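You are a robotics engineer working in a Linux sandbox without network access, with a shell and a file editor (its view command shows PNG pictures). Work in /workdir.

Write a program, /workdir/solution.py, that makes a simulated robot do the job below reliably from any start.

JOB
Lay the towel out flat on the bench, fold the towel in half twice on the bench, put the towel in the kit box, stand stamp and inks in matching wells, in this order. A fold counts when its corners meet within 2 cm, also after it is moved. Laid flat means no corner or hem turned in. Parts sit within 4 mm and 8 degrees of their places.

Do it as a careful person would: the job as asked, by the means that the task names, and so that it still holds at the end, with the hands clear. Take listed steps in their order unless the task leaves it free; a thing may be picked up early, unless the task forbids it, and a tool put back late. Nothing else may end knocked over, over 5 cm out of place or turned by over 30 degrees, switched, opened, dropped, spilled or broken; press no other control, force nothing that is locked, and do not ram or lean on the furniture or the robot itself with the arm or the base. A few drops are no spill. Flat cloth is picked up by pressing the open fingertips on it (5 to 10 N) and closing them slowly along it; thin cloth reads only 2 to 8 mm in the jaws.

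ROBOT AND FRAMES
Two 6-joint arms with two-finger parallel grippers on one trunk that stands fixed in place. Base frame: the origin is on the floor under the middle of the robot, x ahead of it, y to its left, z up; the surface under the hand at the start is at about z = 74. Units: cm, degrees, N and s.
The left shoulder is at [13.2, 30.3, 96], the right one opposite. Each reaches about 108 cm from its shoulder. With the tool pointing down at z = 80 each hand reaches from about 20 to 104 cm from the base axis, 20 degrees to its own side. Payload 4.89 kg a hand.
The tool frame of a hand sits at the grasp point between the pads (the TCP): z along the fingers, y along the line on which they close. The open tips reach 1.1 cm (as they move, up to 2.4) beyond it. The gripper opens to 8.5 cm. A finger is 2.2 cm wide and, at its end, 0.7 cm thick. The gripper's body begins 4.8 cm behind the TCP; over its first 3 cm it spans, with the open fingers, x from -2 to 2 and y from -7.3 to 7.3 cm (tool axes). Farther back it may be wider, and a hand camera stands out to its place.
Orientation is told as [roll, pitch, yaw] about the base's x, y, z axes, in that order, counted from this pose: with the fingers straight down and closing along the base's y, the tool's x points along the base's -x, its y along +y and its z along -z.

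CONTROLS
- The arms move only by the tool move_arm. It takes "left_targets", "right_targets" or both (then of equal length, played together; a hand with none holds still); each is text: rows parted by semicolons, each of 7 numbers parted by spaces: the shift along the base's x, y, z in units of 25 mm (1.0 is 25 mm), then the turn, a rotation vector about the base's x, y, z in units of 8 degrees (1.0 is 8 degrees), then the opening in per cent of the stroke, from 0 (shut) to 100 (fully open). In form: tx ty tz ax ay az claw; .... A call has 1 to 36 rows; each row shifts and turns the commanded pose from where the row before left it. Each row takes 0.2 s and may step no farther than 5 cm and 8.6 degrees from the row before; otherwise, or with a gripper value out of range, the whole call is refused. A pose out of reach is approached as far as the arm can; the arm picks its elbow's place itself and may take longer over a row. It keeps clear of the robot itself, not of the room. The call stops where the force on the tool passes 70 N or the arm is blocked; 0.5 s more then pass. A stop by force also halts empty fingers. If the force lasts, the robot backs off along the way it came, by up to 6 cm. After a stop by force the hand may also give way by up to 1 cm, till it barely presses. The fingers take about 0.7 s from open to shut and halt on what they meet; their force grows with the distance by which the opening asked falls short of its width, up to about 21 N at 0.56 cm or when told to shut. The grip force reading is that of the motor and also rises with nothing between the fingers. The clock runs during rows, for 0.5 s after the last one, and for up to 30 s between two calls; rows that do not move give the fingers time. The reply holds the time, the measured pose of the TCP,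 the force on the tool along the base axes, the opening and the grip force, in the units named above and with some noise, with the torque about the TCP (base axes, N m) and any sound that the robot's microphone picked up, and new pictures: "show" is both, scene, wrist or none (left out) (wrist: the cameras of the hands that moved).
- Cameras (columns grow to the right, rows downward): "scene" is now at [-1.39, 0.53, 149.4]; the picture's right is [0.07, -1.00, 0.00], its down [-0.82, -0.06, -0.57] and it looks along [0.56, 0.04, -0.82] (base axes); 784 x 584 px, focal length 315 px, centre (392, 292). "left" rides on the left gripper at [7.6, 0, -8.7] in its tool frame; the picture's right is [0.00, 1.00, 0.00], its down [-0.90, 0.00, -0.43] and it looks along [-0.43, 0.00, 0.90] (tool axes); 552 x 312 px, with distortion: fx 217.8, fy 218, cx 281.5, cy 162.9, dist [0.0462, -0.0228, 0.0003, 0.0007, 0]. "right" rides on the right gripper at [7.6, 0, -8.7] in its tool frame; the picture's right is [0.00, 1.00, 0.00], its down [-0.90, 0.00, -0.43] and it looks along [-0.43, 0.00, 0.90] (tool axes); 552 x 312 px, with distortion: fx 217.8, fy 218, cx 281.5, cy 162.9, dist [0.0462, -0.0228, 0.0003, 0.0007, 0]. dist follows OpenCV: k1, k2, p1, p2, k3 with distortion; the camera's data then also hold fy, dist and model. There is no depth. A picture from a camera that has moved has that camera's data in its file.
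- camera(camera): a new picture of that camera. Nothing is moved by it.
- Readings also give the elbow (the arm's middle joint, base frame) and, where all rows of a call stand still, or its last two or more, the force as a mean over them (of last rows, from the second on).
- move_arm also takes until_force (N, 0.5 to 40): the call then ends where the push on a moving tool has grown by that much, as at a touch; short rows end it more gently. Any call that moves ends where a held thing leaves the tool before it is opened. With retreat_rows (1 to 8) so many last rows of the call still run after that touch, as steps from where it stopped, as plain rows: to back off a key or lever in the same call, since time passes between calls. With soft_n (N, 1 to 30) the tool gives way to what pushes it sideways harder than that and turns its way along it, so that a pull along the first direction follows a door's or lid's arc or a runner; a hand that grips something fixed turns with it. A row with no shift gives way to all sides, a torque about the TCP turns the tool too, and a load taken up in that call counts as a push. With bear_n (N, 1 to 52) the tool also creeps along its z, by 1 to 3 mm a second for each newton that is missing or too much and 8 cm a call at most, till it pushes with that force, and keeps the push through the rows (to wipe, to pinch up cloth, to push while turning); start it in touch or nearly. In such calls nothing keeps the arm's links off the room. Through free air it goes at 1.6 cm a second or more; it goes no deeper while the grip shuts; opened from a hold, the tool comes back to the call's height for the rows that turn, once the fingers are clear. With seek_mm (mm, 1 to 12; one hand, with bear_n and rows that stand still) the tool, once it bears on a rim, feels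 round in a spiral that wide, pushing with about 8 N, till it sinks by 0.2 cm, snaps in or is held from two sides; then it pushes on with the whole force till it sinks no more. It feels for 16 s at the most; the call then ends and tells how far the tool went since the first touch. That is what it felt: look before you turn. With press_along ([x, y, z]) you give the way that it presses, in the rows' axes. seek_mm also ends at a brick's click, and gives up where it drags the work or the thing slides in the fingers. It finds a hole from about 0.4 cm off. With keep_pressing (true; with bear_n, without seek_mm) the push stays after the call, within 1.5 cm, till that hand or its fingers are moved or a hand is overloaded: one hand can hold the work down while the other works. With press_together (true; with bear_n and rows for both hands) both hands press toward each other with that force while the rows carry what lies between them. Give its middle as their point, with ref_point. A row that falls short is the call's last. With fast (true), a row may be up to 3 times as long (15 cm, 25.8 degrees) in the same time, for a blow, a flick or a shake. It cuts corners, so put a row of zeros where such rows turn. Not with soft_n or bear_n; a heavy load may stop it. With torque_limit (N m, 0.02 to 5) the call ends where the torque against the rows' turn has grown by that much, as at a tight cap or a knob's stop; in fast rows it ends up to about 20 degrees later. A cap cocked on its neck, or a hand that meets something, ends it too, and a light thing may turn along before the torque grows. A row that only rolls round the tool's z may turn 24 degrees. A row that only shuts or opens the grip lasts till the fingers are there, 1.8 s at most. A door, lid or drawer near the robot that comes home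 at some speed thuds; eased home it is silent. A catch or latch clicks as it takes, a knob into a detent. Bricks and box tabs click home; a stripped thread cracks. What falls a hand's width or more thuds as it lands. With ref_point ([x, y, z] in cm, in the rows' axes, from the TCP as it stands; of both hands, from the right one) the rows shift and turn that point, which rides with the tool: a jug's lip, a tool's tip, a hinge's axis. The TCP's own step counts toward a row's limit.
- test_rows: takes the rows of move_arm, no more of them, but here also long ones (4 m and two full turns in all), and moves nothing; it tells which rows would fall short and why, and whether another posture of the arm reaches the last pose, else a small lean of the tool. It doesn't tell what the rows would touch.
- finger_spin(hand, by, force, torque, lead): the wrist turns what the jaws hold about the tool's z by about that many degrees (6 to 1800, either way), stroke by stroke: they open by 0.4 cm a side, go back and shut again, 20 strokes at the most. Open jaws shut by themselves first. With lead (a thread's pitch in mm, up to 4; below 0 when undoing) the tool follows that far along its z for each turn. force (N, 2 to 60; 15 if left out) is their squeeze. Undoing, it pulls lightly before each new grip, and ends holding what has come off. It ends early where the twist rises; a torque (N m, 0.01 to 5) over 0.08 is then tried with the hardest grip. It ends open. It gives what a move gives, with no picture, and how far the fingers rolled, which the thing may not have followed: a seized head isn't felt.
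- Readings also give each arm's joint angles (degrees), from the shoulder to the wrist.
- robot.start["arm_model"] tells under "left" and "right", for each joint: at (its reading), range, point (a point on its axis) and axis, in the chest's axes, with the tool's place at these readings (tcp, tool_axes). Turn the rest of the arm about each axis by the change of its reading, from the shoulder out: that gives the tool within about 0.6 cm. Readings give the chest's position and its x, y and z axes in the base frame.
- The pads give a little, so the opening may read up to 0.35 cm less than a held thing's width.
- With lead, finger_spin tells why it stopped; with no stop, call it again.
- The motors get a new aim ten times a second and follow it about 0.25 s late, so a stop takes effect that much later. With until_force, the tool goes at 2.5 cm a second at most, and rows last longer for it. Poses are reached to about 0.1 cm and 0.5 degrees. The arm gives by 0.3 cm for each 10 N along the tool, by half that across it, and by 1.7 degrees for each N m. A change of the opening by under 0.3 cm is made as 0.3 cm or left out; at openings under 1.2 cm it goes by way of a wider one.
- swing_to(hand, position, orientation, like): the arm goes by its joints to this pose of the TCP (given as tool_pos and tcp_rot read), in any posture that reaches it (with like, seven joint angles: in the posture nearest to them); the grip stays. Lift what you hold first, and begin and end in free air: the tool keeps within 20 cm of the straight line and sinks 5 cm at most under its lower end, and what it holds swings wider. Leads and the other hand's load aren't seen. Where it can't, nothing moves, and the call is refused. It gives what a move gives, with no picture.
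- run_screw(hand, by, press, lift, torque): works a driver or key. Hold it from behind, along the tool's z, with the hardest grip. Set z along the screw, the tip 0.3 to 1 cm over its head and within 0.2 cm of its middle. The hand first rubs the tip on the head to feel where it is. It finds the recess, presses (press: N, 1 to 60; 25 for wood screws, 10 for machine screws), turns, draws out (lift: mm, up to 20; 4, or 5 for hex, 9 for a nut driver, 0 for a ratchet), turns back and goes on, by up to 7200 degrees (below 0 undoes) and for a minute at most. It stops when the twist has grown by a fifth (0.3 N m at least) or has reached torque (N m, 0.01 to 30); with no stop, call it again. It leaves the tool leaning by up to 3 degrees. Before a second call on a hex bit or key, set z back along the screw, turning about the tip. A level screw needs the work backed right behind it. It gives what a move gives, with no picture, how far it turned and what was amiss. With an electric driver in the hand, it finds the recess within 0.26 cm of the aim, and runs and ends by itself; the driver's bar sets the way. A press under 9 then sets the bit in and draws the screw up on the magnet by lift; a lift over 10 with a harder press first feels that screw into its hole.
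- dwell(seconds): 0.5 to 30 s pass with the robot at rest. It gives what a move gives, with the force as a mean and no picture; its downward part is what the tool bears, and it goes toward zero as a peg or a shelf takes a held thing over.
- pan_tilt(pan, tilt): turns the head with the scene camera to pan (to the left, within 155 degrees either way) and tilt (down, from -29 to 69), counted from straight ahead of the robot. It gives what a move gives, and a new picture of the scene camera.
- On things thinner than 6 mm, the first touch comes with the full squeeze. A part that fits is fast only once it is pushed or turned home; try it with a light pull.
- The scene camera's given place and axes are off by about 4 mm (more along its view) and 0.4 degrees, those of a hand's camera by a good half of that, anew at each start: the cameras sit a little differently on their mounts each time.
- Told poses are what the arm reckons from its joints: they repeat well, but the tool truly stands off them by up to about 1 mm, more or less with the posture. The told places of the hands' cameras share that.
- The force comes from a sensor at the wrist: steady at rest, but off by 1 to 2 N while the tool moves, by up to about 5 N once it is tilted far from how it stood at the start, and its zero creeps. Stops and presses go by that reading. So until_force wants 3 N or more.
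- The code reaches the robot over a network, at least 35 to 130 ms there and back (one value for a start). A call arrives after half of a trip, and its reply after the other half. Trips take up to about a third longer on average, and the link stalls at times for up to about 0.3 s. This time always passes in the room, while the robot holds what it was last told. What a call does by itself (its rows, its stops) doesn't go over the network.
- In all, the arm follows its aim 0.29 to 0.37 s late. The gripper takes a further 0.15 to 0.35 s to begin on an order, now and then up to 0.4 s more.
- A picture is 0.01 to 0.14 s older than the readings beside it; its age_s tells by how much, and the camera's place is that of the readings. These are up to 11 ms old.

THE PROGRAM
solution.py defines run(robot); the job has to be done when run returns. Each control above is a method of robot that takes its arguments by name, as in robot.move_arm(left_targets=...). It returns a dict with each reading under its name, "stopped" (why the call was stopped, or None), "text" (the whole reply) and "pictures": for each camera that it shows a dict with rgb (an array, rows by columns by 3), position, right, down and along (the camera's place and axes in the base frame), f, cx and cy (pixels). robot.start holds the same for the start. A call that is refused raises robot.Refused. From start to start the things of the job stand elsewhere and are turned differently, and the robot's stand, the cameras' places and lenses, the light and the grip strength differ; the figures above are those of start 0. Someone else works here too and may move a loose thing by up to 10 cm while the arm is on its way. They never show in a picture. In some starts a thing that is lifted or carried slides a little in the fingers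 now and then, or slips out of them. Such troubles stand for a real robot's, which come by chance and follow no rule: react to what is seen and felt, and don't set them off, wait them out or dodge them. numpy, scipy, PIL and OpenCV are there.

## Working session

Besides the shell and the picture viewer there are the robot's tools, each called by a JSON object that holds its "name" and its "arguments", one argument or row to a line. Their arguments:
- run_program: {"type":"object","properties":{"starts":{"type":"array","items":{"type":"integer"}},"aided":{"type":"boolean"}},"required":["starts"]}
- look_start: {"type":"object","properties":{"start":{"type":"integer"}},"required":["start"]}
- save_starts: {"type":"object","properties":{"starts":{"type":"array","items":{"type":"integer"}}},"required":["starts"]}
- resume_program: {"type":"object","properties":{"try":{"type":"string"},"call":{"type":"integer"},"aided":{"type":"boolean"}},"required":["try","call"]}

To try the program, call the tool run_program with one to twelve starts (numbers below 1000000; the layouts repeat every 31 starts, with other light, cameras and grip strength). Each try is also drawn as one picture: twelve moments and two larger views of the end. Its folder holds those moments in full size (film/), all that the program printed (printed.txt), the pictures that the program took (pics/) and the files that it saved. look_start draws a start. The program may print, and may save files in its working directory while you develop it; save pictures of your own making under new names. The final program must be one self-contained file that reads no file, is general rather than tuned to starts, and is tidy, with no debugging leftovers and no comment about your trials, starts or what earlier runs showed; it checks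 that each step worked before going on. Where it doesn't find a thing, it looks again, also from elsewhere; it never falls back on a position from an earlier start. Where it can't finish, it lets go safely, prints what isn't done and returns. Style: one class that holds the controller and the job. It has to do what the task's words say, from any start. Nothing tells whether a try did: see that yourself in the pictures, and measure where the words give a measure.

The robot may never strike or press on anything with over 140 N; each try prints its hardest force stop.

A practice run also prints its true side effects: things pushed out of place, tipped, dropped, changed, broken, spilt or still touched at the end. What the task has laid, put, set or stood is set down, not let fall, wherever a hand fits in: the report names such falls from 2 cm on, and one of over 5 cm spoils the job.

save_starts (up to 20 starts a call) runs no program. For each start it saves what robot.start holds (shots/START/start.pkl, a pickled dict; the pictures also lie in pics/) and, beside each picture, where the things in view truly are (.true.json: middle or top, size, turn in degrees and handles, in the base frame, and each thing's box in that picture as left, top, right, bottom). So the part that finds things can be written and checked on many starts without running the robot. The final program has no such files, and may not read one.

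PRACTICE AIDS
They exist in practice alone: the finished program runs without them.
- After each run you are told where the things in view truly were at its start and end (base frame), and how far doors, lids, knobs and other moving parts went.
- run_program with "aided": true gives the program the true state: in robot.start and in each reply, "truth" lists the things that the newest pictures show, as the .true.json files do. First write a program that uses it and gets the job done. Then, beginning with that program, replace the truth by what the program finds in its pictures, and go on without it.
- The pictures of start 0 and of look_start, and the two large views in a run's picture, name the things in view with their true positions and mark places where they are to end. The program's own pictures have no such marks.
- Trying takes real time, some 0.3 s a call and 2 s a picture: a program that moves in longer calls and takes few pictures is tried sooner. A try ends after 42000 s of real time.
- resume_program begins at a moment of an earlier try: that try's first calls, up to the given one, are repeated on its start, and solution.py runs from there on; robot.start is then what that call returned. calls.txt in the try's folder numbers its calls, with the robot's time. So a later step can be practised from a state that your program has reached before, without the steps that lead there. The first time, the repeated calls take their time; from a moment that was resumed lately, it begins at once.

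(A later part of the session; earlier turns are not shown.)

```bash
cd /workdir && cp -r src tmp/src_072 && python3 - <<'EOF'
import sys; sys.path.insert(0,'dev')
from ed import *
F='60_fold.py'
sub('00_head.py','''RIM = np.array([(a, b) for a in np.linspace(-0.5, 0.5, 11) for b in np.linspace(-0.5, 0.5, 9)
                if 0.5 in (abs(a), abs(b))])        # points round a unit square''','''PATCH = np.array(list(product(np.linspace(-0.5, 0.5, 9), repeat=2)))    # points all over a unit square''')
sub('30_survey.py','RIM','PATCH')
s=open('src/00_head.py').read(); a=s.index('DRAG = '); b=s.index('WELL_PITCH')
s=s[:a]+'''CREASE_BIAS = {1: 0.15, 2: 0.3, 4: 0.0}     # makes up for the lower half's longer way round the crease
BAY_REACH = 11.0                # from the middle of the bay to where the crease is let go
# Way still to go, and height: each a share of the hanging length and some cm.  Then the tilt.
LANDING = ((1.3, 0, 1, 2, 0), (0.42, 0, 0.5, 0, 10), (0, 0, 0, 1.7, 35))
BAY_LANDING = ((1, 7, 1, 1.5, 0), (1, 0, 1, -0.5, 0), (0.2, 0.5, 0.36, 0, 0), (0, 0, 0, 1.5, 0))
SWING = ((0.52, 0), (0.26, 0), (0, 0), (0.26, 0.31), (0.63, 0.85), (1, 1))      # shares ahead and down

'''+s[b:]; open('src/00_head.py','w').write(s)
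method(F,'crease_of','''
    def crease_of(self, shape, heading, layers):
        """The line to lift an outline by, across the side that runs most nearly along a heading."""
        corners = self.box_round(shape).corners
        sides = np.roll(corners, -1, axis=0) - corners
        sides = (sides - np.roll(sides, 2, axis=0)) / 2
        heading += self.wrap(self.heading(max(sides, key=np.linalg.norm)) - heading, 90)
        length, width = ((sides @ self.toward(heading + turn)).max() for turn in (0, 90))
        return self.crease_at(corners.mean(axis=0), heading, length, width, layers)

    def crease_at(self, centre, heading, length, width, layers):
        """The middle line of a towel that is to be halved, or the leading edge of one in four layers."""
        ahead = length / 2 - EDGE_BITE if layers == 4 else 0.0
        return SimpleNamespace(middle=centre + ahead * self.toward(heading), heading=heading, layers=layers,
                               span=width - 2 * GRIP_INSET, drop=length / 2 + (ahead or -RIDGE_OPENING / 2))

    def crease_after(self, crease, berth):
        """The next line to lift the towel by, once it is halved onto a berth."""
        sides = crease.drop + RIDGE_OPENING / 2 + 0.3, crease.span + 2 * GRIP_INSET
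        centre = berth.end - (crease.drop / 2 - 1) * self.toward(berth.heading)
        if crease.layers == 1:
            return self.crease_at(centre, berth.heading + 90, *sides[::-1], 2)
        return self.crease_at(centre, berth.heading, *sides, 4)
''')
method(F,'halve','''
    def halve(self, shape, heading, layers):
        """Fold the towel in half across a heading.  Gives the heading of the crease from the hems.

        For the second fold, the first crease has to be on the right of that heading.
        """
        grasp = self.pinch_ridge if layers == 1 else self.pinch_ruck
        return self.lift_and_lay(self.crease_of(shape, heading, layers), grasp, self.swing_down)
''')
method(F,'box_towel','''
    def box_towel(self, heading, tolerance):
        """Lift the folded towel by its last crease into the bay, and see that it lies inside."""
        self.find_box()
        self.mark_obstacles()
        crease = self.crease_of(self.inspect(PAD_LONG, PAD_SHORT, tolerance), heading, 4)
        self.lift_and_lay(crease, self.pinch_edge, self.draw_down)
        self.find_box()
        shape = self.inspect(PAD_LONG, PAD_SHORT, tolerance)
        if self.depth_in_bay(shape.outline).min() < -1.0:
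            raise RuntimeError("the towel hangs over the wall of the box")

    def berths_in_bay(self):
        """The two ways to draw the towel over a wall of the box into its bay."""
        return [SimpleNamespace(end=self.box.bay + BAY_REACH * way, heading=self.heading(way),
                                floor=TRAY_Z, profile=BAY_LANDING, trouble=0.0)
                for way in (-self.box.along, self.box.along)]
''')
method(F,'berths_for','''
    def berths_on_bench(self, crease):
        """Free places to lay a crease within reach of both hands, the handiest first."""
        ends = self.bench.grid.points[::3, ::3, :2].reshape(-1, 2)
        ends = ends[(np.linalg.norm(ends - crease.middle, axis=1) < 45) & (self.elbow_room(ends) > 0)]
        run, berths = LANDING[0][0] * crease.drop, []
        for turn in range(-180, 180, 15):
            way, along = self.toward(crease.heading + turn), self.toward(crease.heading + turn + 90)
            patch = (PATCH * [run + 2, crease.span + 2 * GRIP_INSET] - [run / 2 - 1, 0]) @ [way, along]
            again = self.crease_after(crease, SimpleNamespace(end=ends, heading=crease.heading + turn)).middle
            margins = [self.elbow_room(ends[:, None] + patch).min(axis=1) - 2.5]
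            for hand, arm in self.arms.items():
                own = ends + SIDE[hand] * along[1] * crease.span / 2 * along - arm.base[:2]
                spans = np.linalg.norm([own, own - run * way], axis=2)
                margins += [*0.6 * (100 - spans), *0.6 * (spans - 32),
                            0.5 * (92 - np.linalg.norm(again - arm.base[:2], axis=1))]
            trouble = (np.exp(-0.6 * np.array(margins)).sum(axis=0)
                       + np.linalg.norm(ends - run * way - crease.middle, axis=1) / 300
                       + (self.wrap(turn, 180) / (90 * crease.layers)) ** 2)
            best = trouble.argmin()
            if margins[0][best] > -2:
                berths.append(SimpleNamespace(end=ends[best], heading=crease.heading + turn,
                                              floor=BENCH_Z, profile=LANDING, trouble=trouble[best]))
        return sorted(berths, key=lambda berth: berth.trouble)
''')
method(F,'plan_lift','''
    def plan_lift(self, crease, budget=60.0):
        """The way to lift and lay a crease that is easiest, counting the lifts to follow; or None."""
        best, firsts = None, self.holds_on(crease)
        for berth in self.berths_in_bay() if crease.layers == 4 else self.berths_on_bench(crease):
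            plan = self.plan_flight(crease, berth, firsts, budget)
            if plan and crease.layers < 4:
                sequel = self.plan_lift(self.crease_after(crease, berth), min(budget - plan.cost, 25.0))
                plan.cost += sequel.cost if sequel else 25.0
            if plan and plan.cost < budget:
                best, budget = plan, 0.9 * plan.cost - 0.3
        return best

    def plan_flight(self, crease, berth, firsts, budget):
        """The easiest series of holds that takes a crease to a berth; or None.

        The towel is not turned over once it is in four layers: that would shift them.
        """
        best = None
        turns = self.wrap(berth.heading - crease.heading + np.array([0] if crease.layers == 4 else [0, 180]))
        for turn, first in product(sorted(turns[abs(turns) < 150], key=abs), firsts):
            holds, lines = [first], self.flight(crease, berth, turn)
            cost = berth.trouble + self.strain(first) + (turn / 120) ** 2
            cost += 2.0 * (lines[:, 2].max() > TRAY_Z + STAMP_HEIGHT + crease.drop)
            while cost < budget and len(holds) <= len(lines):
                holds.append(self.cheapest({hand: list(self.leanings(hand, grip, lines[len(holds) - 1]))
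                                            for hand, grip in holds[-1].items()}, 1.0))
                cost += self.strain(holds[-1]) / 3 if holds[-1] else np.inf
            if cost < budget:
                sense = np.sign(self.toward(berth.heading - crease.heading - turn)[0])
                best, budget = SimpleNamespace(cost=cost, holds=holds, berth=berth, sense=sense), cost - 0.3
        return best
''')
method(F,'lift_and_lay','''
    def lift_and_lay(self, crease, grasp, land):
        """Pinch up a crease and lay it on a berth.  Gives the heading in which it was laid."""
        plan = self.plan_lift(crease)
        if plan is None:
            raise RuntimeError("the two hands can't carry the towel from where it lies")
        way = self.toward(crease.heading)
        paths = {hand: np.array([hold[hand].pose for hold in plan.holds]) for hand in HANDS}
        stands = {hand: self.shifted(path[0], -plan.sense * CREASE_BIAS[crease.layers] * way)
                  for hand, path in paths.items()}
        self.travel({hand: self.aside(hand, stand) for hand, stand in stands.items()}, opening=RIDGE_OPENING)
        self.go({hand: [self.shifted(stand, z=BENCH_Z + 7)] for hand, stand in stands.items()})
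        grasp(stands, way)
        self.go({hand: [self.shifted(self.pose(hand), z=BENCH_Z + 6)] for hand in HANDS}, step=1.0)
        if min(map(self.width, HANDS)) < FIRM:
            raise RuntimeError("a hand has not got hold of the towel")
        stretch = TAUTNESS / 2 * (paths["left"] - paths["right"]) * [1, 1, 0, 0, 0, 0]
        paths = {hand: path + SIDE[hand] * stretch for hand, path in paths.items()}
        count = len(plan.berth.profile)
        self.carry({hand: path[1:-count] for hand, path in paths.items()}, step=2.0, ease=6)
        land({hand: path[-count:] for hand, path in paths.items()})
        self.release_ridge()
        self.towel_near = plan.berth.end - (crease.drop / 2 - 1) * self.toward(plan.berth.heading)
        return plan.berth.heading

    def swing_down(self, paths):
        """Swing the hems back as they come down: landing upright, the lowest would turn under."""
        swings = {hand: [high + (low - high) * [ahead, ahead, down, ahead, ahead, ahead] for ahead, down in SWING]
                  for hand, (high, low, _) in paths.items()}
        self.carry({hand: [paths[hand][0], swing[0]] for hand, swing in swings.items()}, step=1.6, ease=5)
        self.play({hand: self.pose(hand) + swing[1:] - swing[0] for hand, swing in swings.items()},
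                  [1] * (len(SWING) - 1), fast=True)
        self.draw_down({hand: path[-1:] for hand, path in paths.items()})

    def draw_down(self, paths):
        self.carry(paths, step=1.6, ease=3)
''')
sub('dev/gaps.py',"def _plan(j,p,c,b):\n","def _plan(j,p,c,*b):\n    if b or not p: return\n")
sub('dev/gaps.py',"j.site.angle,2)","j.site.angle,1)")
sub('dev/gaps.py',"h+90,4)","h+90,2)")
s=open('tmp/fake.py').read()
s=s.replace("""    def plan(c,b):
        t=time.time(); p=pl(c,b); H=p.holds""","""    def plan(c,*b):
        t=time.time(); p=pl(c,*b)
        if b or not p: return p
        H=p.holds""").replace("j.site.angle,2)","j.site.angle,1)").replace("h+90,4)","h+90,2)").replace("<=8.6/8,","<=8.6/8*(3 if 'fast' in k else 1),")
open('tmp/fake.py','w').write(s)
EOF
cat > tmp/fk.sh <<'EOF'
cd /workdir; dev/build.sh dev/harness.py dev/gaps.py dev/x.py && (OMP_NUM_THREADS=1 timeout 560 python3 tmp/fake.py $1 > tmp/f1.txt 2>&1 & OMP_NUM_THREADS=1 timeout 560 python3 tmp/fake.py $2 > tmp/f2.txt 2>&1; wait; cat tmp/f1.txt tmp/f2.txt | cut -c1-220)
EOF
bash tmp/fk.sh "0 1 3 4 5 8 9 11 25 26" "29 22 12 15 16 17 18"
```

```text
0 [83,1] 104 33 2.5 | >[72,-3,-165] c3.0 25s [0,0][-30,-30] | >[72,16,-240] c2.7 5s [-7,14][-30,-30] | >[33,24,-180] c0.6 0s [7,-7][-20,0] 
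1 [69,19] 106 22 2.5 | >[50,20,-180] c1.6 17s [0,0][-10,-30] | >[56,2,-105] c1.3 3s [7,-7][20,30] | >[48,-21,-180] c0.7 0s [7,-7][0,0] 
3 [66,29] 106 20 3.3 | >[48,30,-180] c2.8 15s [0,0][-10,-30] | >[56,9,-90] c2.3 3s [14,0][20,30] | >[48,-11,180] c1.2 0s [7,-14][0,0] 
4 [69,34] 105 8 2.6 | >[51,33,-180] c3.4 4s [0,0][-20,-30] | >[52,20,-180] c2.6 1s [-21,7][-20,-30] | >[53,-6,-180] c0.2 0s [0,-7][0,0] 
5 [79,15] 112 21 1.7 | >[63,15,-180] c3.1 12s [0,0][-30,-30] | >[70,-6,-90] c3.3 6s [21,0][20,0] | >[85,-26,0] c1.4 1s [-14,7][-20,0] 
8 [72,21] 107 30 2.6 | >[48,27,-195] c1.4 24s [0,0][-20,-30] | >[45,8,-105] c1.0 3s [0,-7][20,30] | >[33,-16,-180] c0.5 0s [7,0][0,-10] 
9 [74,20] 106 12 2.6 | >[58,20,-180] c2.5 6s [0,0][-30,-30] | >[78,3,-60] c2.5 3s [-21,7][-10,30] | >[80,-21,0] c0.5 0s [-7,7][0,0] 
11 [77,5] 100 23 2.3 | >[64,6,-180] c1.6 16s [0,0][-30,-30] | >[51,28,-210] c1.4 5s [-14,7][-30,-30] | >[28,-1,-180] c0.2 0s [0,-7][0,0] 
25 [65,10] 106 61 3.2 | >[50,10,-180] c1.7 52s [0,0][-10,-30] | >[64,-6,-75] c1.8 6s [-14,14][20,30] | >[70,-31,0] c0.6 0s [-7,7][0,0] 
26 [77,25] 108 29 2.6 | >[45,30,-180] c1.9 25s [0,0][0,-30] | >[45,10,-105] c1.2 3s [7,-7][30,30] | >[38,-11,180] c0.5 0s [0,-7][0,0] 
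```

```bash
cd /workdir && cat > tmp/t29.py <<'EOF'
import sys; sys.path.insert(0,'dev')
from off import *
j=job(29); print(j.box.bay, j.arms['left'])
for b in j.berths_in_bay():
    c=j.crease_at(np.array([70.,-5]),b.heading,24.2,17.3,4)
    for line in j.flight(c,b,0)[-4:]:
        p=line[:2]+[0,6.4]; best=[]
        for ly in range(0,76,3):
            ok=[lx for lx in range(0,60,5) if any(j.manageable('left',j.unwound('left',j.pose_of(np.array([*p,line[2]]),j.turn_of(j.at(p,0,0,(lx,0)))*j.turn_of(j.at(p,0,y,(0,-ly)))))) for y in(-90,90))]
            if ok: best.append((ly,ok[0]))
        print(b.heading,p,line[2].round(),round(j.gap(p,j.arms['left'].base)),best[::2])
EOF
python3 tmp/t29.py
```

```text
[ 63.9 -46.3] namespace(base=array([ 6., 42., 96.]), upper=np.float64(42.50715486797826), fore=np.float64(39.19464376566816), offset=np.float64(-13.400488999999999), knuckle=np.float64(10.004199999999997), hand=np.float64(26.606250000000006))
-179.67931801549938 [ 81.8 -39.8] 98.0 111 []
-179.67931801549938 [ 74.8 -39.8] 96.0 107 [(21, 55), (27, 40), (33, 35), (39, 30), (45, 25), (51, 20), (57, 15), (63, 15), (69, 25)]
-179.67931801549938 [ 57.8 -39.9] 82.0 97 [(0, 30), (6, 20), (12, 10), (18, 0), (24, 0), (30, 0), (36, 0), (42, 0), (48, 0), (54, 0), (60, 0), (66, 0)]
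-179.67931801549938 [ 52.9 -40. ] 76.0 94 [(0, 15), (6, 5), (12, 0), (18, 0)]
0.3206819845006227 [ 46. -40.] 98.0 91 [(0, 20), (6, 10), (12, 0), (18, 0), (24, 0), (30, 0), (36, 0), (42, 0), (48, 0), (54, 0), (60, 0), (66, 0), (72, 0)]
0.3206819845006227 [ 53. -40.] 96.0 94 [(0, 30), (6, 20), (12, 10), (18, 0), (24, 0), (30, 0), (36, 0), (42, 0), (48, 0), (54, 0), (60, 0), (66, 0), (72, 0)]
0.3206819845006227 [ 70.  -39.9] 82.0 104 [(12, 40), (18, 30), (24, 20), (30, 15), (36, 10), (42, 0), (48, 0), (54, 0), (60, 0), (66, 0)]
0.3206819845006227 [ 74.9 -39.8] 76.0 107 []
```

```bash
cd /workdir && python3 - <<'EOF'
import sys; sys.path.insert(0,'dev')
from ed import *
F='60_fold.py'
method(F,'berths_in_bay','''
    def berths_in_bay(self):
        """The ways into the bay: over a wall, which keeps the hems trailing, or else straight down."""
        return [SimpleNamespace(end=self.box.bay + BAY_REACH * way, heading=self.heading(way),
                                floor=TRAY_Z, profile=BAY_LANDING[skip:], trouble=6.0 * skip)
                for skip in (0, 1) for way in (-self.box.along, self.box.along)]
''')
sub(F,"return sorted(berths, key=lambda berth: berth.trouble)","return sorted(berths, key=lambda berth: berth.trouble)[:12]")
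sub(F,"plan = self.plan_flight(crease, berth, firsts, budget)","plan = self.plan_flight(crease, berth, firsts, budget - 0.25 * (4 - crease.layers))")
EOF
bash tmp/fk.sh "29 25 17 0" "22 12 15 16 18"
```

```text
29 [71,-6] 112 361 1.8 | >[54,-4,-180] c10.2 329s [0,0][-30,-30] | >[64,10,-270] c10.5 27s [-14,7][0,-20] | >[53,-46,-180] c9.1 3s [14,-14][0,0] 
25 [65,10] 106 10 3.2 | >[50,10,-180] c1.7 5s [0,0][-10,-30] | >[64,-6,-75] c1.8 2s [-14,14][20,30] | >[70,-31,0] c0.6 0s [-7,7][0,0] 
17 [86,29] 104 5 2.6 | >[64,26,-175] c8.6 2s [0,0][-30,-30] | >[74,6,-85] c4.6 1s [-21,7][0,20] | >[90,-11,0] c1.4 0s [-14,7][-10,0] 
0 [83,1] 104 21 2.5 | >[72,-3,-165] c3.0 14s [0,0][-30,-30] | >[72,16,-240] c2.7 4s [-7,14][-30,-30] | >[33,24,-180] c0.6 0s [7,-7][-20,0] 
22 [90,-1] 117 17 3.2 | >[76,0,165] c8.6 12s [0,0][-30,-30] | >[48,-30,195] c5.1 3s [21,0][30,10] | >[43,19,180] c2.1 0s [0,-7][0,0] 
12 [76,25] 105 31 2.5 | >[68,2,-180] c2.9 23s [0,0][-30,-30] | >[68,15,-240] c2.5 6s [-14,7][-30,-30] | >[28,19,-180] c0.7 0s [7,-7][-30,0] 
15 [79,25] 104 6 2.6 | >[62,22,-180] c3.6 2s [0,0][-30,-30] | >[69,2,-90] c3.2 1s [-21,7][0,20] | >[85,-16,0] c1.2 0s [-14,7][0,0] 
16 [87,7] 104 26 3.2 | >[74,6,-180] c6.1 20s [0,0][-30,-30] | >[48,-12,-180] c5.6 4s [-7,21][-30,-10] | >[38,29,-180] c2.1 0s [0,-7][-10,0] 
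18 [87,4] 125 10 2.5 | >[74,2,-180] c4.8 6s [0,0][-30,-30] | >[81,2,75] c5.0 2s [28,0][-40,0] | >[60,24,0] c1.7 0s [-21,0][0,0] 
```

```bash
cd /workdir && python3 - <<'EOF'
import sys; sys.path.insert(0,'dev')
from ed import *
F='60_fold.py'
method(F,'plan_lift','''
    def plan_lift(self, crease, budget=60.0, look_ahead=True):
        """The way to lift and lay a crease that is easiest, counting the lift to follow; or None."""
        best, firsts = None, self.holds_on(crease)
        for berth in self.berths_in_bay() if crease.layers == 4 else self.berths_on_bench(crease):
            plan = self.plan_flight(crease, berth, firsts, budget)
            if plan and look_ahead and crease.layers < 4:
                sequel = self.plan_lift(self.crease_after(crease, berth), min(budget - plan.cost, 25.0), False)
                plan.cost += sequel.cost if sequel else 25.0
            if plan and plan.cost < budget:
                best, budget = plan, 0.9 * plan.cost - 0.3
        return best
''')
EOF
dev/build.sh dev/harness.py dev/gaps.py dev/x.py; cat > tmp/t22.py <<'EOF'
import sys; sys.path.insert(0,'dev')
from off import *
j=job(22)
for span in(12.4,13.2):
 for y in (-6,1,8):
  for h in(-120,-105,-90,-75,-60):
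    o=[]
    for x in (79,81,83,85,87):
        H=j.holds_on(SimpleNamespace(middle=np.array([x,y]),heading=h,span=span))
        o.append('%3d,%3d'%tuple(H[0][k].lean for k in HANDS) if H else '   -   ')
    print(span,y,h,*o,sep=' | ')
EOF
python3 tmp/t22.py
```

```text
12.4 | -6 | -120 |    -    |   7, -7 |   7, -7 |  14,  0 |  21,  7
12.4 | -6 | -105 |    -    |    -    |  21,  0 |  28,  7 |  28,  7
12.4 | -6 | -90 |    -    |    -    |  28,  0 |  35,  7 |  35,  7
12.4 | -6 | -75 |    -    |    -    |    -    |    -    |    -   
12.4 | -6 | -60 |    -    |    -    |    -    |    -    |    -   
12.4 | 1 | -120 |   7, -7 |  14,  0 |  14,  0 |  21,  7 |  28, 14
12.4 | 1 | -105 |  21,  0 |  21,  0 |  28,  7 |  35, 14 |  35, 14
12.4 | 1 | -90 |    -    |    -    |    -    |    -    |    -   
12.4 | 1 | -75 |  -7, 14 |   0, 21 |    -    |    -    |    -   
12.4 | 1 | -60 |  -7,  7 |  -7,  7 |   0, 14 |   7, 21 |    -   
12.4 | 8 | -120 |   7,  0 |  14,  7 |  35, 21 |    -    |    -   
12.4 | 8 | -105 |    -    |   0, 35 |   0, 35 |    -    |    -   
12.4 | 8 | -90 |  -7, 21 |  -7, 21 |   0, 28 |   7, 35 |   7, 35
12.4 | 8 | -75 | -14,  7 |  -7, 14 |   0, 21 |   0, 21 |   7, 28
12.4 | 8 | -60 |  -7,  7 |  -7,  7 |  -7,  7 |   0, 14 |   7, 21
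13.2 | -6 | -120 |    -    |   0,-14 |   7, -7 |  14,  0 |  21,  7
13.2 | -6 | -105 |    -    |    -    |  21,  0 |  28,  7 |  28,  7
13.2 | -6 | -90 |    -    |    -    |  28,  0 |    -    |    -   
13.2 | -6 | -75 |    -    |    -    |    -    |    -    |    -   
13.2 | -6 | -60 |    -    |    -    |  14, 21 |    -    |    -   
13.2 | 1 | -120 |   7,  0 |  14,  0 |  21,  7 |  28, 14 |  35, 21
13.2 | 1 | -105 |  21,  0 |  21,  0 |  28,  7 |  35, 14 |    -   
13.2 | 1 | -90 |    -    |    -    |    -    |    -    |    -   
13.2 | 1 | -75 |  -7, 14 |   0, 21 |    -    |    -    |    -   
13.2 | 1 | -60 |  -7,  7 |  -7,  7 |   0, 14 |   7, 21 |    -   
13.2 | 8 | -120 |   7,  0 |  21, 14 |  28, 21 |    -    |    -   
13.2 | 8 | -105 |  -7, 21 |    -    |   0, 35 |    -    |    -   
13.2 | 8 | -90 |  -7, 21 |  -7, 21 |   0, 28 |   7, 35 |   7, 35
13.2 | 8 | -75 | -14,  7 |  -7, 14 |   0, 21 |   0, 21 |   7, 28
13.2 | 8 | -60 |  -7,  7 |  -7,  7 |  -7,  7 |   0, 14 |   7, 21
```

```bash
cd /workdir && for s in 2 3 7 9 12 25 26; do echo $s $(grep -E 'pinch_ruck|pinch_edge/set' runs/072_start$s/log.txt | grep -vE 'stand_on|scene|left$|right$' | sed -E 's/^[0-9]+ t[0-9]+ r[0-9]+ [a-z_/]*\/([a-z_]+) /\1 /; s/([lr])\[[^,]*,[^,]*,([^,]*),[^]]*\] F\[[^,]*,[^,]*,([^]]*)\]/\1\2 F\3/g' | tr '\n' '|'); done; rm -f tmp/a.png; python3 dev/sc.py 9 072_start26 2>&1 | tail -1
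```

```text
2 stroke r74.4 F9.7 w0.56 |pinch_ruck l81.0 F0.3 w8.04 r77.8 F-0.1 w0.56 |pinch_ruck l75.3 F0.5 w8.04 |set_jaws l75.3 F0.5 w0.4 |set_jaws l74.8 F1.8 w0.72 r74.8 F1.0 w0.28 |
3 stroke l74.4 F2.8 w0.59 |pinch_ruck l78.1 F-1.5 w0.59 r81.0 F-0.1 w8.04 |pinch_ruck r75.3 F0.9 w8.04 |set_jaws r75.3 F0.1 w0.36 |set_jaws l74.8 F-0.4 w0.92 r74.8 F2.5 w0.48 |
7 stroke r74.4 F10.6 w0.55 |pinch_ruck l81.0 F-0.3 w8.03 r77.8 F-0.7 w0.2 |pinch_ruck l75.3 F-0.5 w8.03 |set_jaws l75.3 F-0.2 w0.23 |
9 stroke r74.4 F11.2 w0.39 |pinch_ruck l81.1 F0.0 w8.01 r77.8 F-0.4 w0.39 |pinch_ruck l75.3 F0.0 w8.01 |set_jaws l75.3 F0.2 w0.47 |set_jaws l74.9 F2.0 w0.47 r74.8 F0.9 w0.36 |
12 stroke r74.3 F10.5 w0.51 |pinch_ruck l81.0 F0.2 w7.99 r77.8 F0.0 w0.49 |pinch_ruck l75.3 F-0.7 w7.99 |set_jaws l75.3 F-0.3 w0.32 |set_jaws l75.0 F3.1 w0.35 r74.8 F1.0 w0.27 |
25 stroke l74.3 F11.0 w0.35 |pinch_ruck l77.7 F-1.9 w0.35 r81.0 F-0.3 w8.05 |pinch_ruck r75.3 F0.2 w8.05 |set_jaws r75.3 F0.4 w0.45 |set_jaws l74.8 F0.0 w0.32 r74.8 F0.9 w0.35 |
26 stroke r74.2 F9.4 w0.68 |pinch_ruck l81.0 F0.6 w7.99 r77.5 F-0.5 w0.32 |pinch_ruck l75.2 F0.4 w7.99 |set_jaws l75.3 F0.4 w1.04 |
```

View /workdir/tmp/a.png

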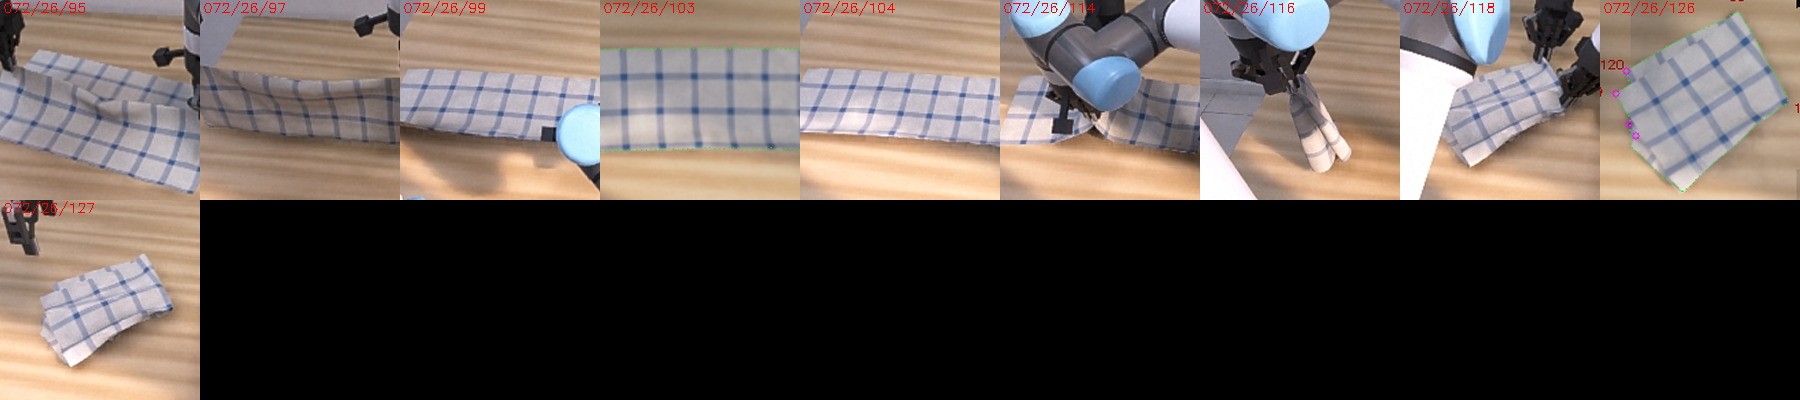

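```bash
cd /workdir && python3 - <<'EOF'
import glob,numpy as np
R=[]
for f in glob.glob('runs/072*/log.txt')+glob.glob('runs/049*/log.txt')+glob.glob('runs/046*/log.txt'):
    for l in open(f):
        if l.startswith('>> CORN scan'): R+=[[*c,i] for i,c in enumerate(eval(l.split()[4]))]
R=np.array(R); D=(R[:,0]+R[:,1])/2**.5
for lo,hi in zip([0,.3,.5,.6,.7,.8,.9,1.0,1.1,1.3,1.5],[.3,.5,.6,.7,.8,.9,1.0,1.1,1.3,1.5,2]):
    m=(R[:,3]>=lo-.01)&(R[:,3]<hi-.01); print(lo,m.sum(),'diag pct',np.percentile(D[m],[10,50,75,90,100]).round(1),'z',np.percentile(R[m,2],[25,50,90]).round(1),'under',((D[m]>1.7)&(R[m,2]<.25)).sum())
EOF
```

```text
0 83 diag pct [-0.4 -0.1  0.   0.1  1.3] z [0.  0.  0.9] under 0
0.3 51 diag pct [-0.2  0.1  0.2  0.3  0.4] z [0.  0.2 0.9] under 0
0.5 43 diag pct [0.1 0.3 0.4 0.4 1.1] z [0.  0.3 1. ] under 0
0.6 26 diag pct [0.2 0.4 0.5 0.7 1.3] z [0. 0. 1.] under 0
0.7 28 diag pct [0.4 0.6 0.6 0.7 0.8] z [0.  0.4 1.4] under 0
0.8 24 diag pct [0.5 0.6 0.8 1.1 1.9] z [0.  0.5 1.3] under 0
0.9 11 diag pct [0.6 0.9 1.2 1.3 1.4] z [0.7 0.8 1. ] under 0
1.0 15 diag pct [0.7 0.8 1.2 1.4 1.5] z [0.  0.9 1.1] under 0
1.1 22 diag pct [0.9 1.3 1.7 2.  2.2] z [0.  1.2 1.9] under 5
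1.3 13 diag pct [1.1 1.5 1.8 2.  2.3] z [0.  1.1 2.2] under 5
1.5 29 diag pct [1.7 2.4 2.6 3.  3.5] z [0.  0.9 1.9] under 12
```

```bash
cd /workdir && python3 - <<'EOF'
import sys; sys.path.insert(0,'dev')
from ed import *
F='60_fold.py'; H='50_towel_hold.py'; S='55_smooth.py'
sub(F,"berth.trouble + self.strain(first) +","berth.trouble + 2 * self.strain(first) +")
method(F,'pinch_ridge','''
    def pinch_ridge(self, poses, way, opening=RIDGE_OPENING):
        """Press the open fingertips on the cloth and gather it up between them."""
        self.go({hand: [self.shifted(pose, z=BENCH_Z + 2.5)] for hand, pose in poses.items()}, opening=opening)
        self.settle(poses)
        self.stroke(dict.fromkeys(poses, 0 * way), 0.0, RIDGE_FORCE, (4, 9, 3))
''')
method(F,'stand_on','')
method(F,'pinch_ruck','''
    def pinch_ruck(self, poses, way):
        """Pinch up both layers of a halved towel.

        At the hems a pinch would take the upper layer only.  So the folded side is lifted first,
        which raises a ruck in both, and the other hand shuts on that.
        """
        first, second = sorted(HANDS, key=lambda hand: poses[hand][:2] @ self.leftward(way))
        self.opening[second] = 8.0
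        for more in (0.0, 0.7, 1.2):
            self.pinch_ridge({first: self.shifted(poses[first], -more * self.leftward(way))}, way,
                             RIDGE_OPENING + more)
            pinched = self.width(first)
            self.go({first: [self.raised(self.pose(first), RUCK_LIFT)], second: [self.pose(second)]}, step=1.0)
            if self.width(first) > max(FOURFOLD[0], 0.6 * pinched):
                break
        for height in RUCK_GRIPS:
            self.go({second: [self.shifted(poses[second], z=BENCH_Z + height)]}, step=2.0, opening=8.0)
            self.set_jaws([second], 0.0)
            if FOURFOLD[0] < self.width(second) < FOURFOLD[1]:
                break
''')
sub('00_head.py',"RUCK_LIFT, RUCK_GRIP = 3.9, 1.3","RUCK_LIFT, RUCK_GRIPS = 3.9, (1.3, 0.9, 1.6)")
sub('00_head.py',"OUTLINE_STEP = ","FOURFOLD = (0.27, 0.8)          # jaws between these widths clamp four layers\nOUTLINE_STEP = ")
method(H,'laying_pose','''
    def laying_pose(self, hand, point, z, yaw, out):
        """A pose for setting an edge down with the fingers sloping along the cloth."""
        other, now = OTHER[hand], self.posture(hand, self.pose(hand)).twist
        beside = self.shifted(self.risen(other, z), point - self.pose(hand)[:2], z)
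        for slope in (35, 28, 20, 10, 0):
            pose = self.leaned(hand, self.at(point, z, yaw, -slope * out))
            twist = now + self.wrap(self.posture(hand, pose).twist - now)
            excess = twist - np.clip(twist, -WRIST_RANGE, WRIST_RANGE)
            pose[3] -= excess
            if (abs(excess) < 12 and not self.posture(hand, pose).cramped
                    and not self.overhang(hand, self.shifted(pose, 2.5 * out))
                    and self.room_between({hand: pose, other: beside}) > ARM_GAP
                    and min(self.headroom(self.shifted(pose, by), 1.6) for by in (0, 2 * out)) > 0.7):
                break
        return pose
''')
method(H,'release_corners','''
    def release_corners(self, hem, ahead):
        """Let go of two laid corners; one whose tip is doubled under is left standing."""
        outs = {hand: self.toward(self.pose(hand)[3] + 90) for hand in HANDS}
        outs = {hand: hem.way * np.sign(out @ ahead) * out for hand, out in outs.items()}
        self.laid = [self.pose(hand)[:2] + 1.3 * outs[hand] for hand in HANDS]
        tucked = [hand for hand in HANDS if self.width(hand) > DOUBLED and hem.way == hem.side]
        if tucked:
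            self.move({hand: [self.at(self.pose(hand)[:2] + 0.7 * outs[hand], BENCH_Z + 0.5,
                                      self.pose(hand)[3])] for hand in tucked})
        self.release({hand: out * (hand not in tucked) for hand, out in outs.items()})
''')
sub(H,'''        self.release_corners(hem, berth.ahead)
        self.towel_near = self.site.centre
''','''        self.release_corners(hem, berth.ahead)
        self.towel_near = self.site.centre
        if span < TOWEL_LONG and hem.side == FAR:
            self.iron([SimpleNamespace(point=place, size=1.0, out=self.unit(SIDE[hand] * berth.left - berth.ahead))
                       for hand, place in zip(HANDS, self.laid)])
''')
sub(H,"areas, tolerance = [], 1.1","areas, tolerance = [], 0.95")
sub(H,"min(tolerance + 0.1, 1.4)","min(tolerance + 0.05, 1.3)")
sub(S,"if flaw.size > 0.9]","if flaw.size > 0.75]")
sub(S,"size=0.85 * (notch","size=0.7 * (notch")
s=open('dev/x.py').read().replace("t if j.state['time']<300 else 2.4","t if j.state['time']<400 else 1.5").replace("else 560","else 520")
open('dev/x.py','w').write(s)
EOF
bash tmp/fk.sh "22 0" "18 29"; python3 dev/lint.py 2>&1 | tail -5
```

```text
22 [90,-1] 117 17 3.2 | >[76,0,165] c8.6 11s [0,0][-30,-30] | >[48,-30,195] c6.3 3s [21,0][30,10] | >[43,19,180] c2.3 0s [0,-7][0,0] 
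0 [83,1] 109 12 3.2 | >[72,-2,165] c2.7 6s [0,0][-30,-30] | >[52,-20,195] c4.3 3s [14,-7][30,30] | >[33,24,-180] c2.4 0s [0,-7][-20,0] 
18 [87,4] 125 11 2.5 | >[74,2,-180] c4.2 5s [0,0][-30,-30] | >[81,2,75] c8.0 3s [28,0][-40,0] | >[60,24,0] c2.8 0s [-21,0][0,0] 
29 [71,-6] 113 41 1.2 | >[58,-8,-165] c1.3 7s [0,0][-30,-30] | >[64,10,90] c11.6 29s [-7,7][0,-20] | >[53,-46,-180] c10.1 3s [14,-14][0,0] 
unused halve
unused box_towel
unused LAYER
unused KitJob
2013 lines; 93 long
```

```bash
cd /workdir && cat >> dev/gaps.py <<'EOF'
def gauge(j,shape):
    ph,j.phase=j.phase,''
    K=np.array(j.truth['towel']['own_corners']); C=j.box_round(shape).corners; i=np.linalg.norm(C-K[:,:2].mean(0),axis=1).argmin(); c=C[i]
    u,v=sorted([C[i-1]-c,C[i-3]-c],key=np.linalg.norm); u,v=j.unit(v),j.unit(u)
    pts=[c+a*u+b*v for a,b in((6,4),(2.4,2),(1.4,1),(.9,.5))]
    opts=[(s.cost+np.hypot(*s.pose[4:6])+j.gap(c,j.arms[h].base)/50,h,s) for h in HANDS for s in j.pressings(h,[pts[-1],pts[-1]+5*u])]
    if not opts: log('>> GAUGE none'); j.phase=ph; return
    _,h,s=min(opts,key=lambda o:o[0]); o=[]; fl=float(j.ground(shape.centre,1))-74
    for k,p in enumerate(pts):
        P=j.raised(j.shifted(s.pose,p-pts[-1]),fl)
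        if k==0: j.travel({h:j.raised(P,3)},opening=0.)
        else: j.move({h:[j.raised(j.pose(h),2.5),j.raised(P,3)]})
        j.play({h:[j.pose(h)]},[18],bear_n=3,press_along=[0,0,-1]); o.append('%.2f/%.1f'%(j.pose(h)[2]-P[2],j.state[h+'_force'][2]))
    j.lift([h],8); K2=np.array(j.truth['towel']['own_corners'])
    log('>> GAUGE',j.n,h[0],round(np.hypot(*s.pose[4:6])),*o,str(r1((K[:,:2]-c)@np.array([u,v]).T)).replace(' ',''),'moved',r1(abs(K2-K).max(0))); j.phase=ph
_insp=Dev.inspect
def _insp2(j,a,b,t):
    s=_insp(j,a,b,t)
    if a==PAD_LONG and GAUGE: gauge(j,s)
    return s
Dev.inspect=_insp2; GAUGE=True
EOF
dev/build.sh dev/harness.py dev/gaps.py dev/x.py
```

```text
(no output)
```

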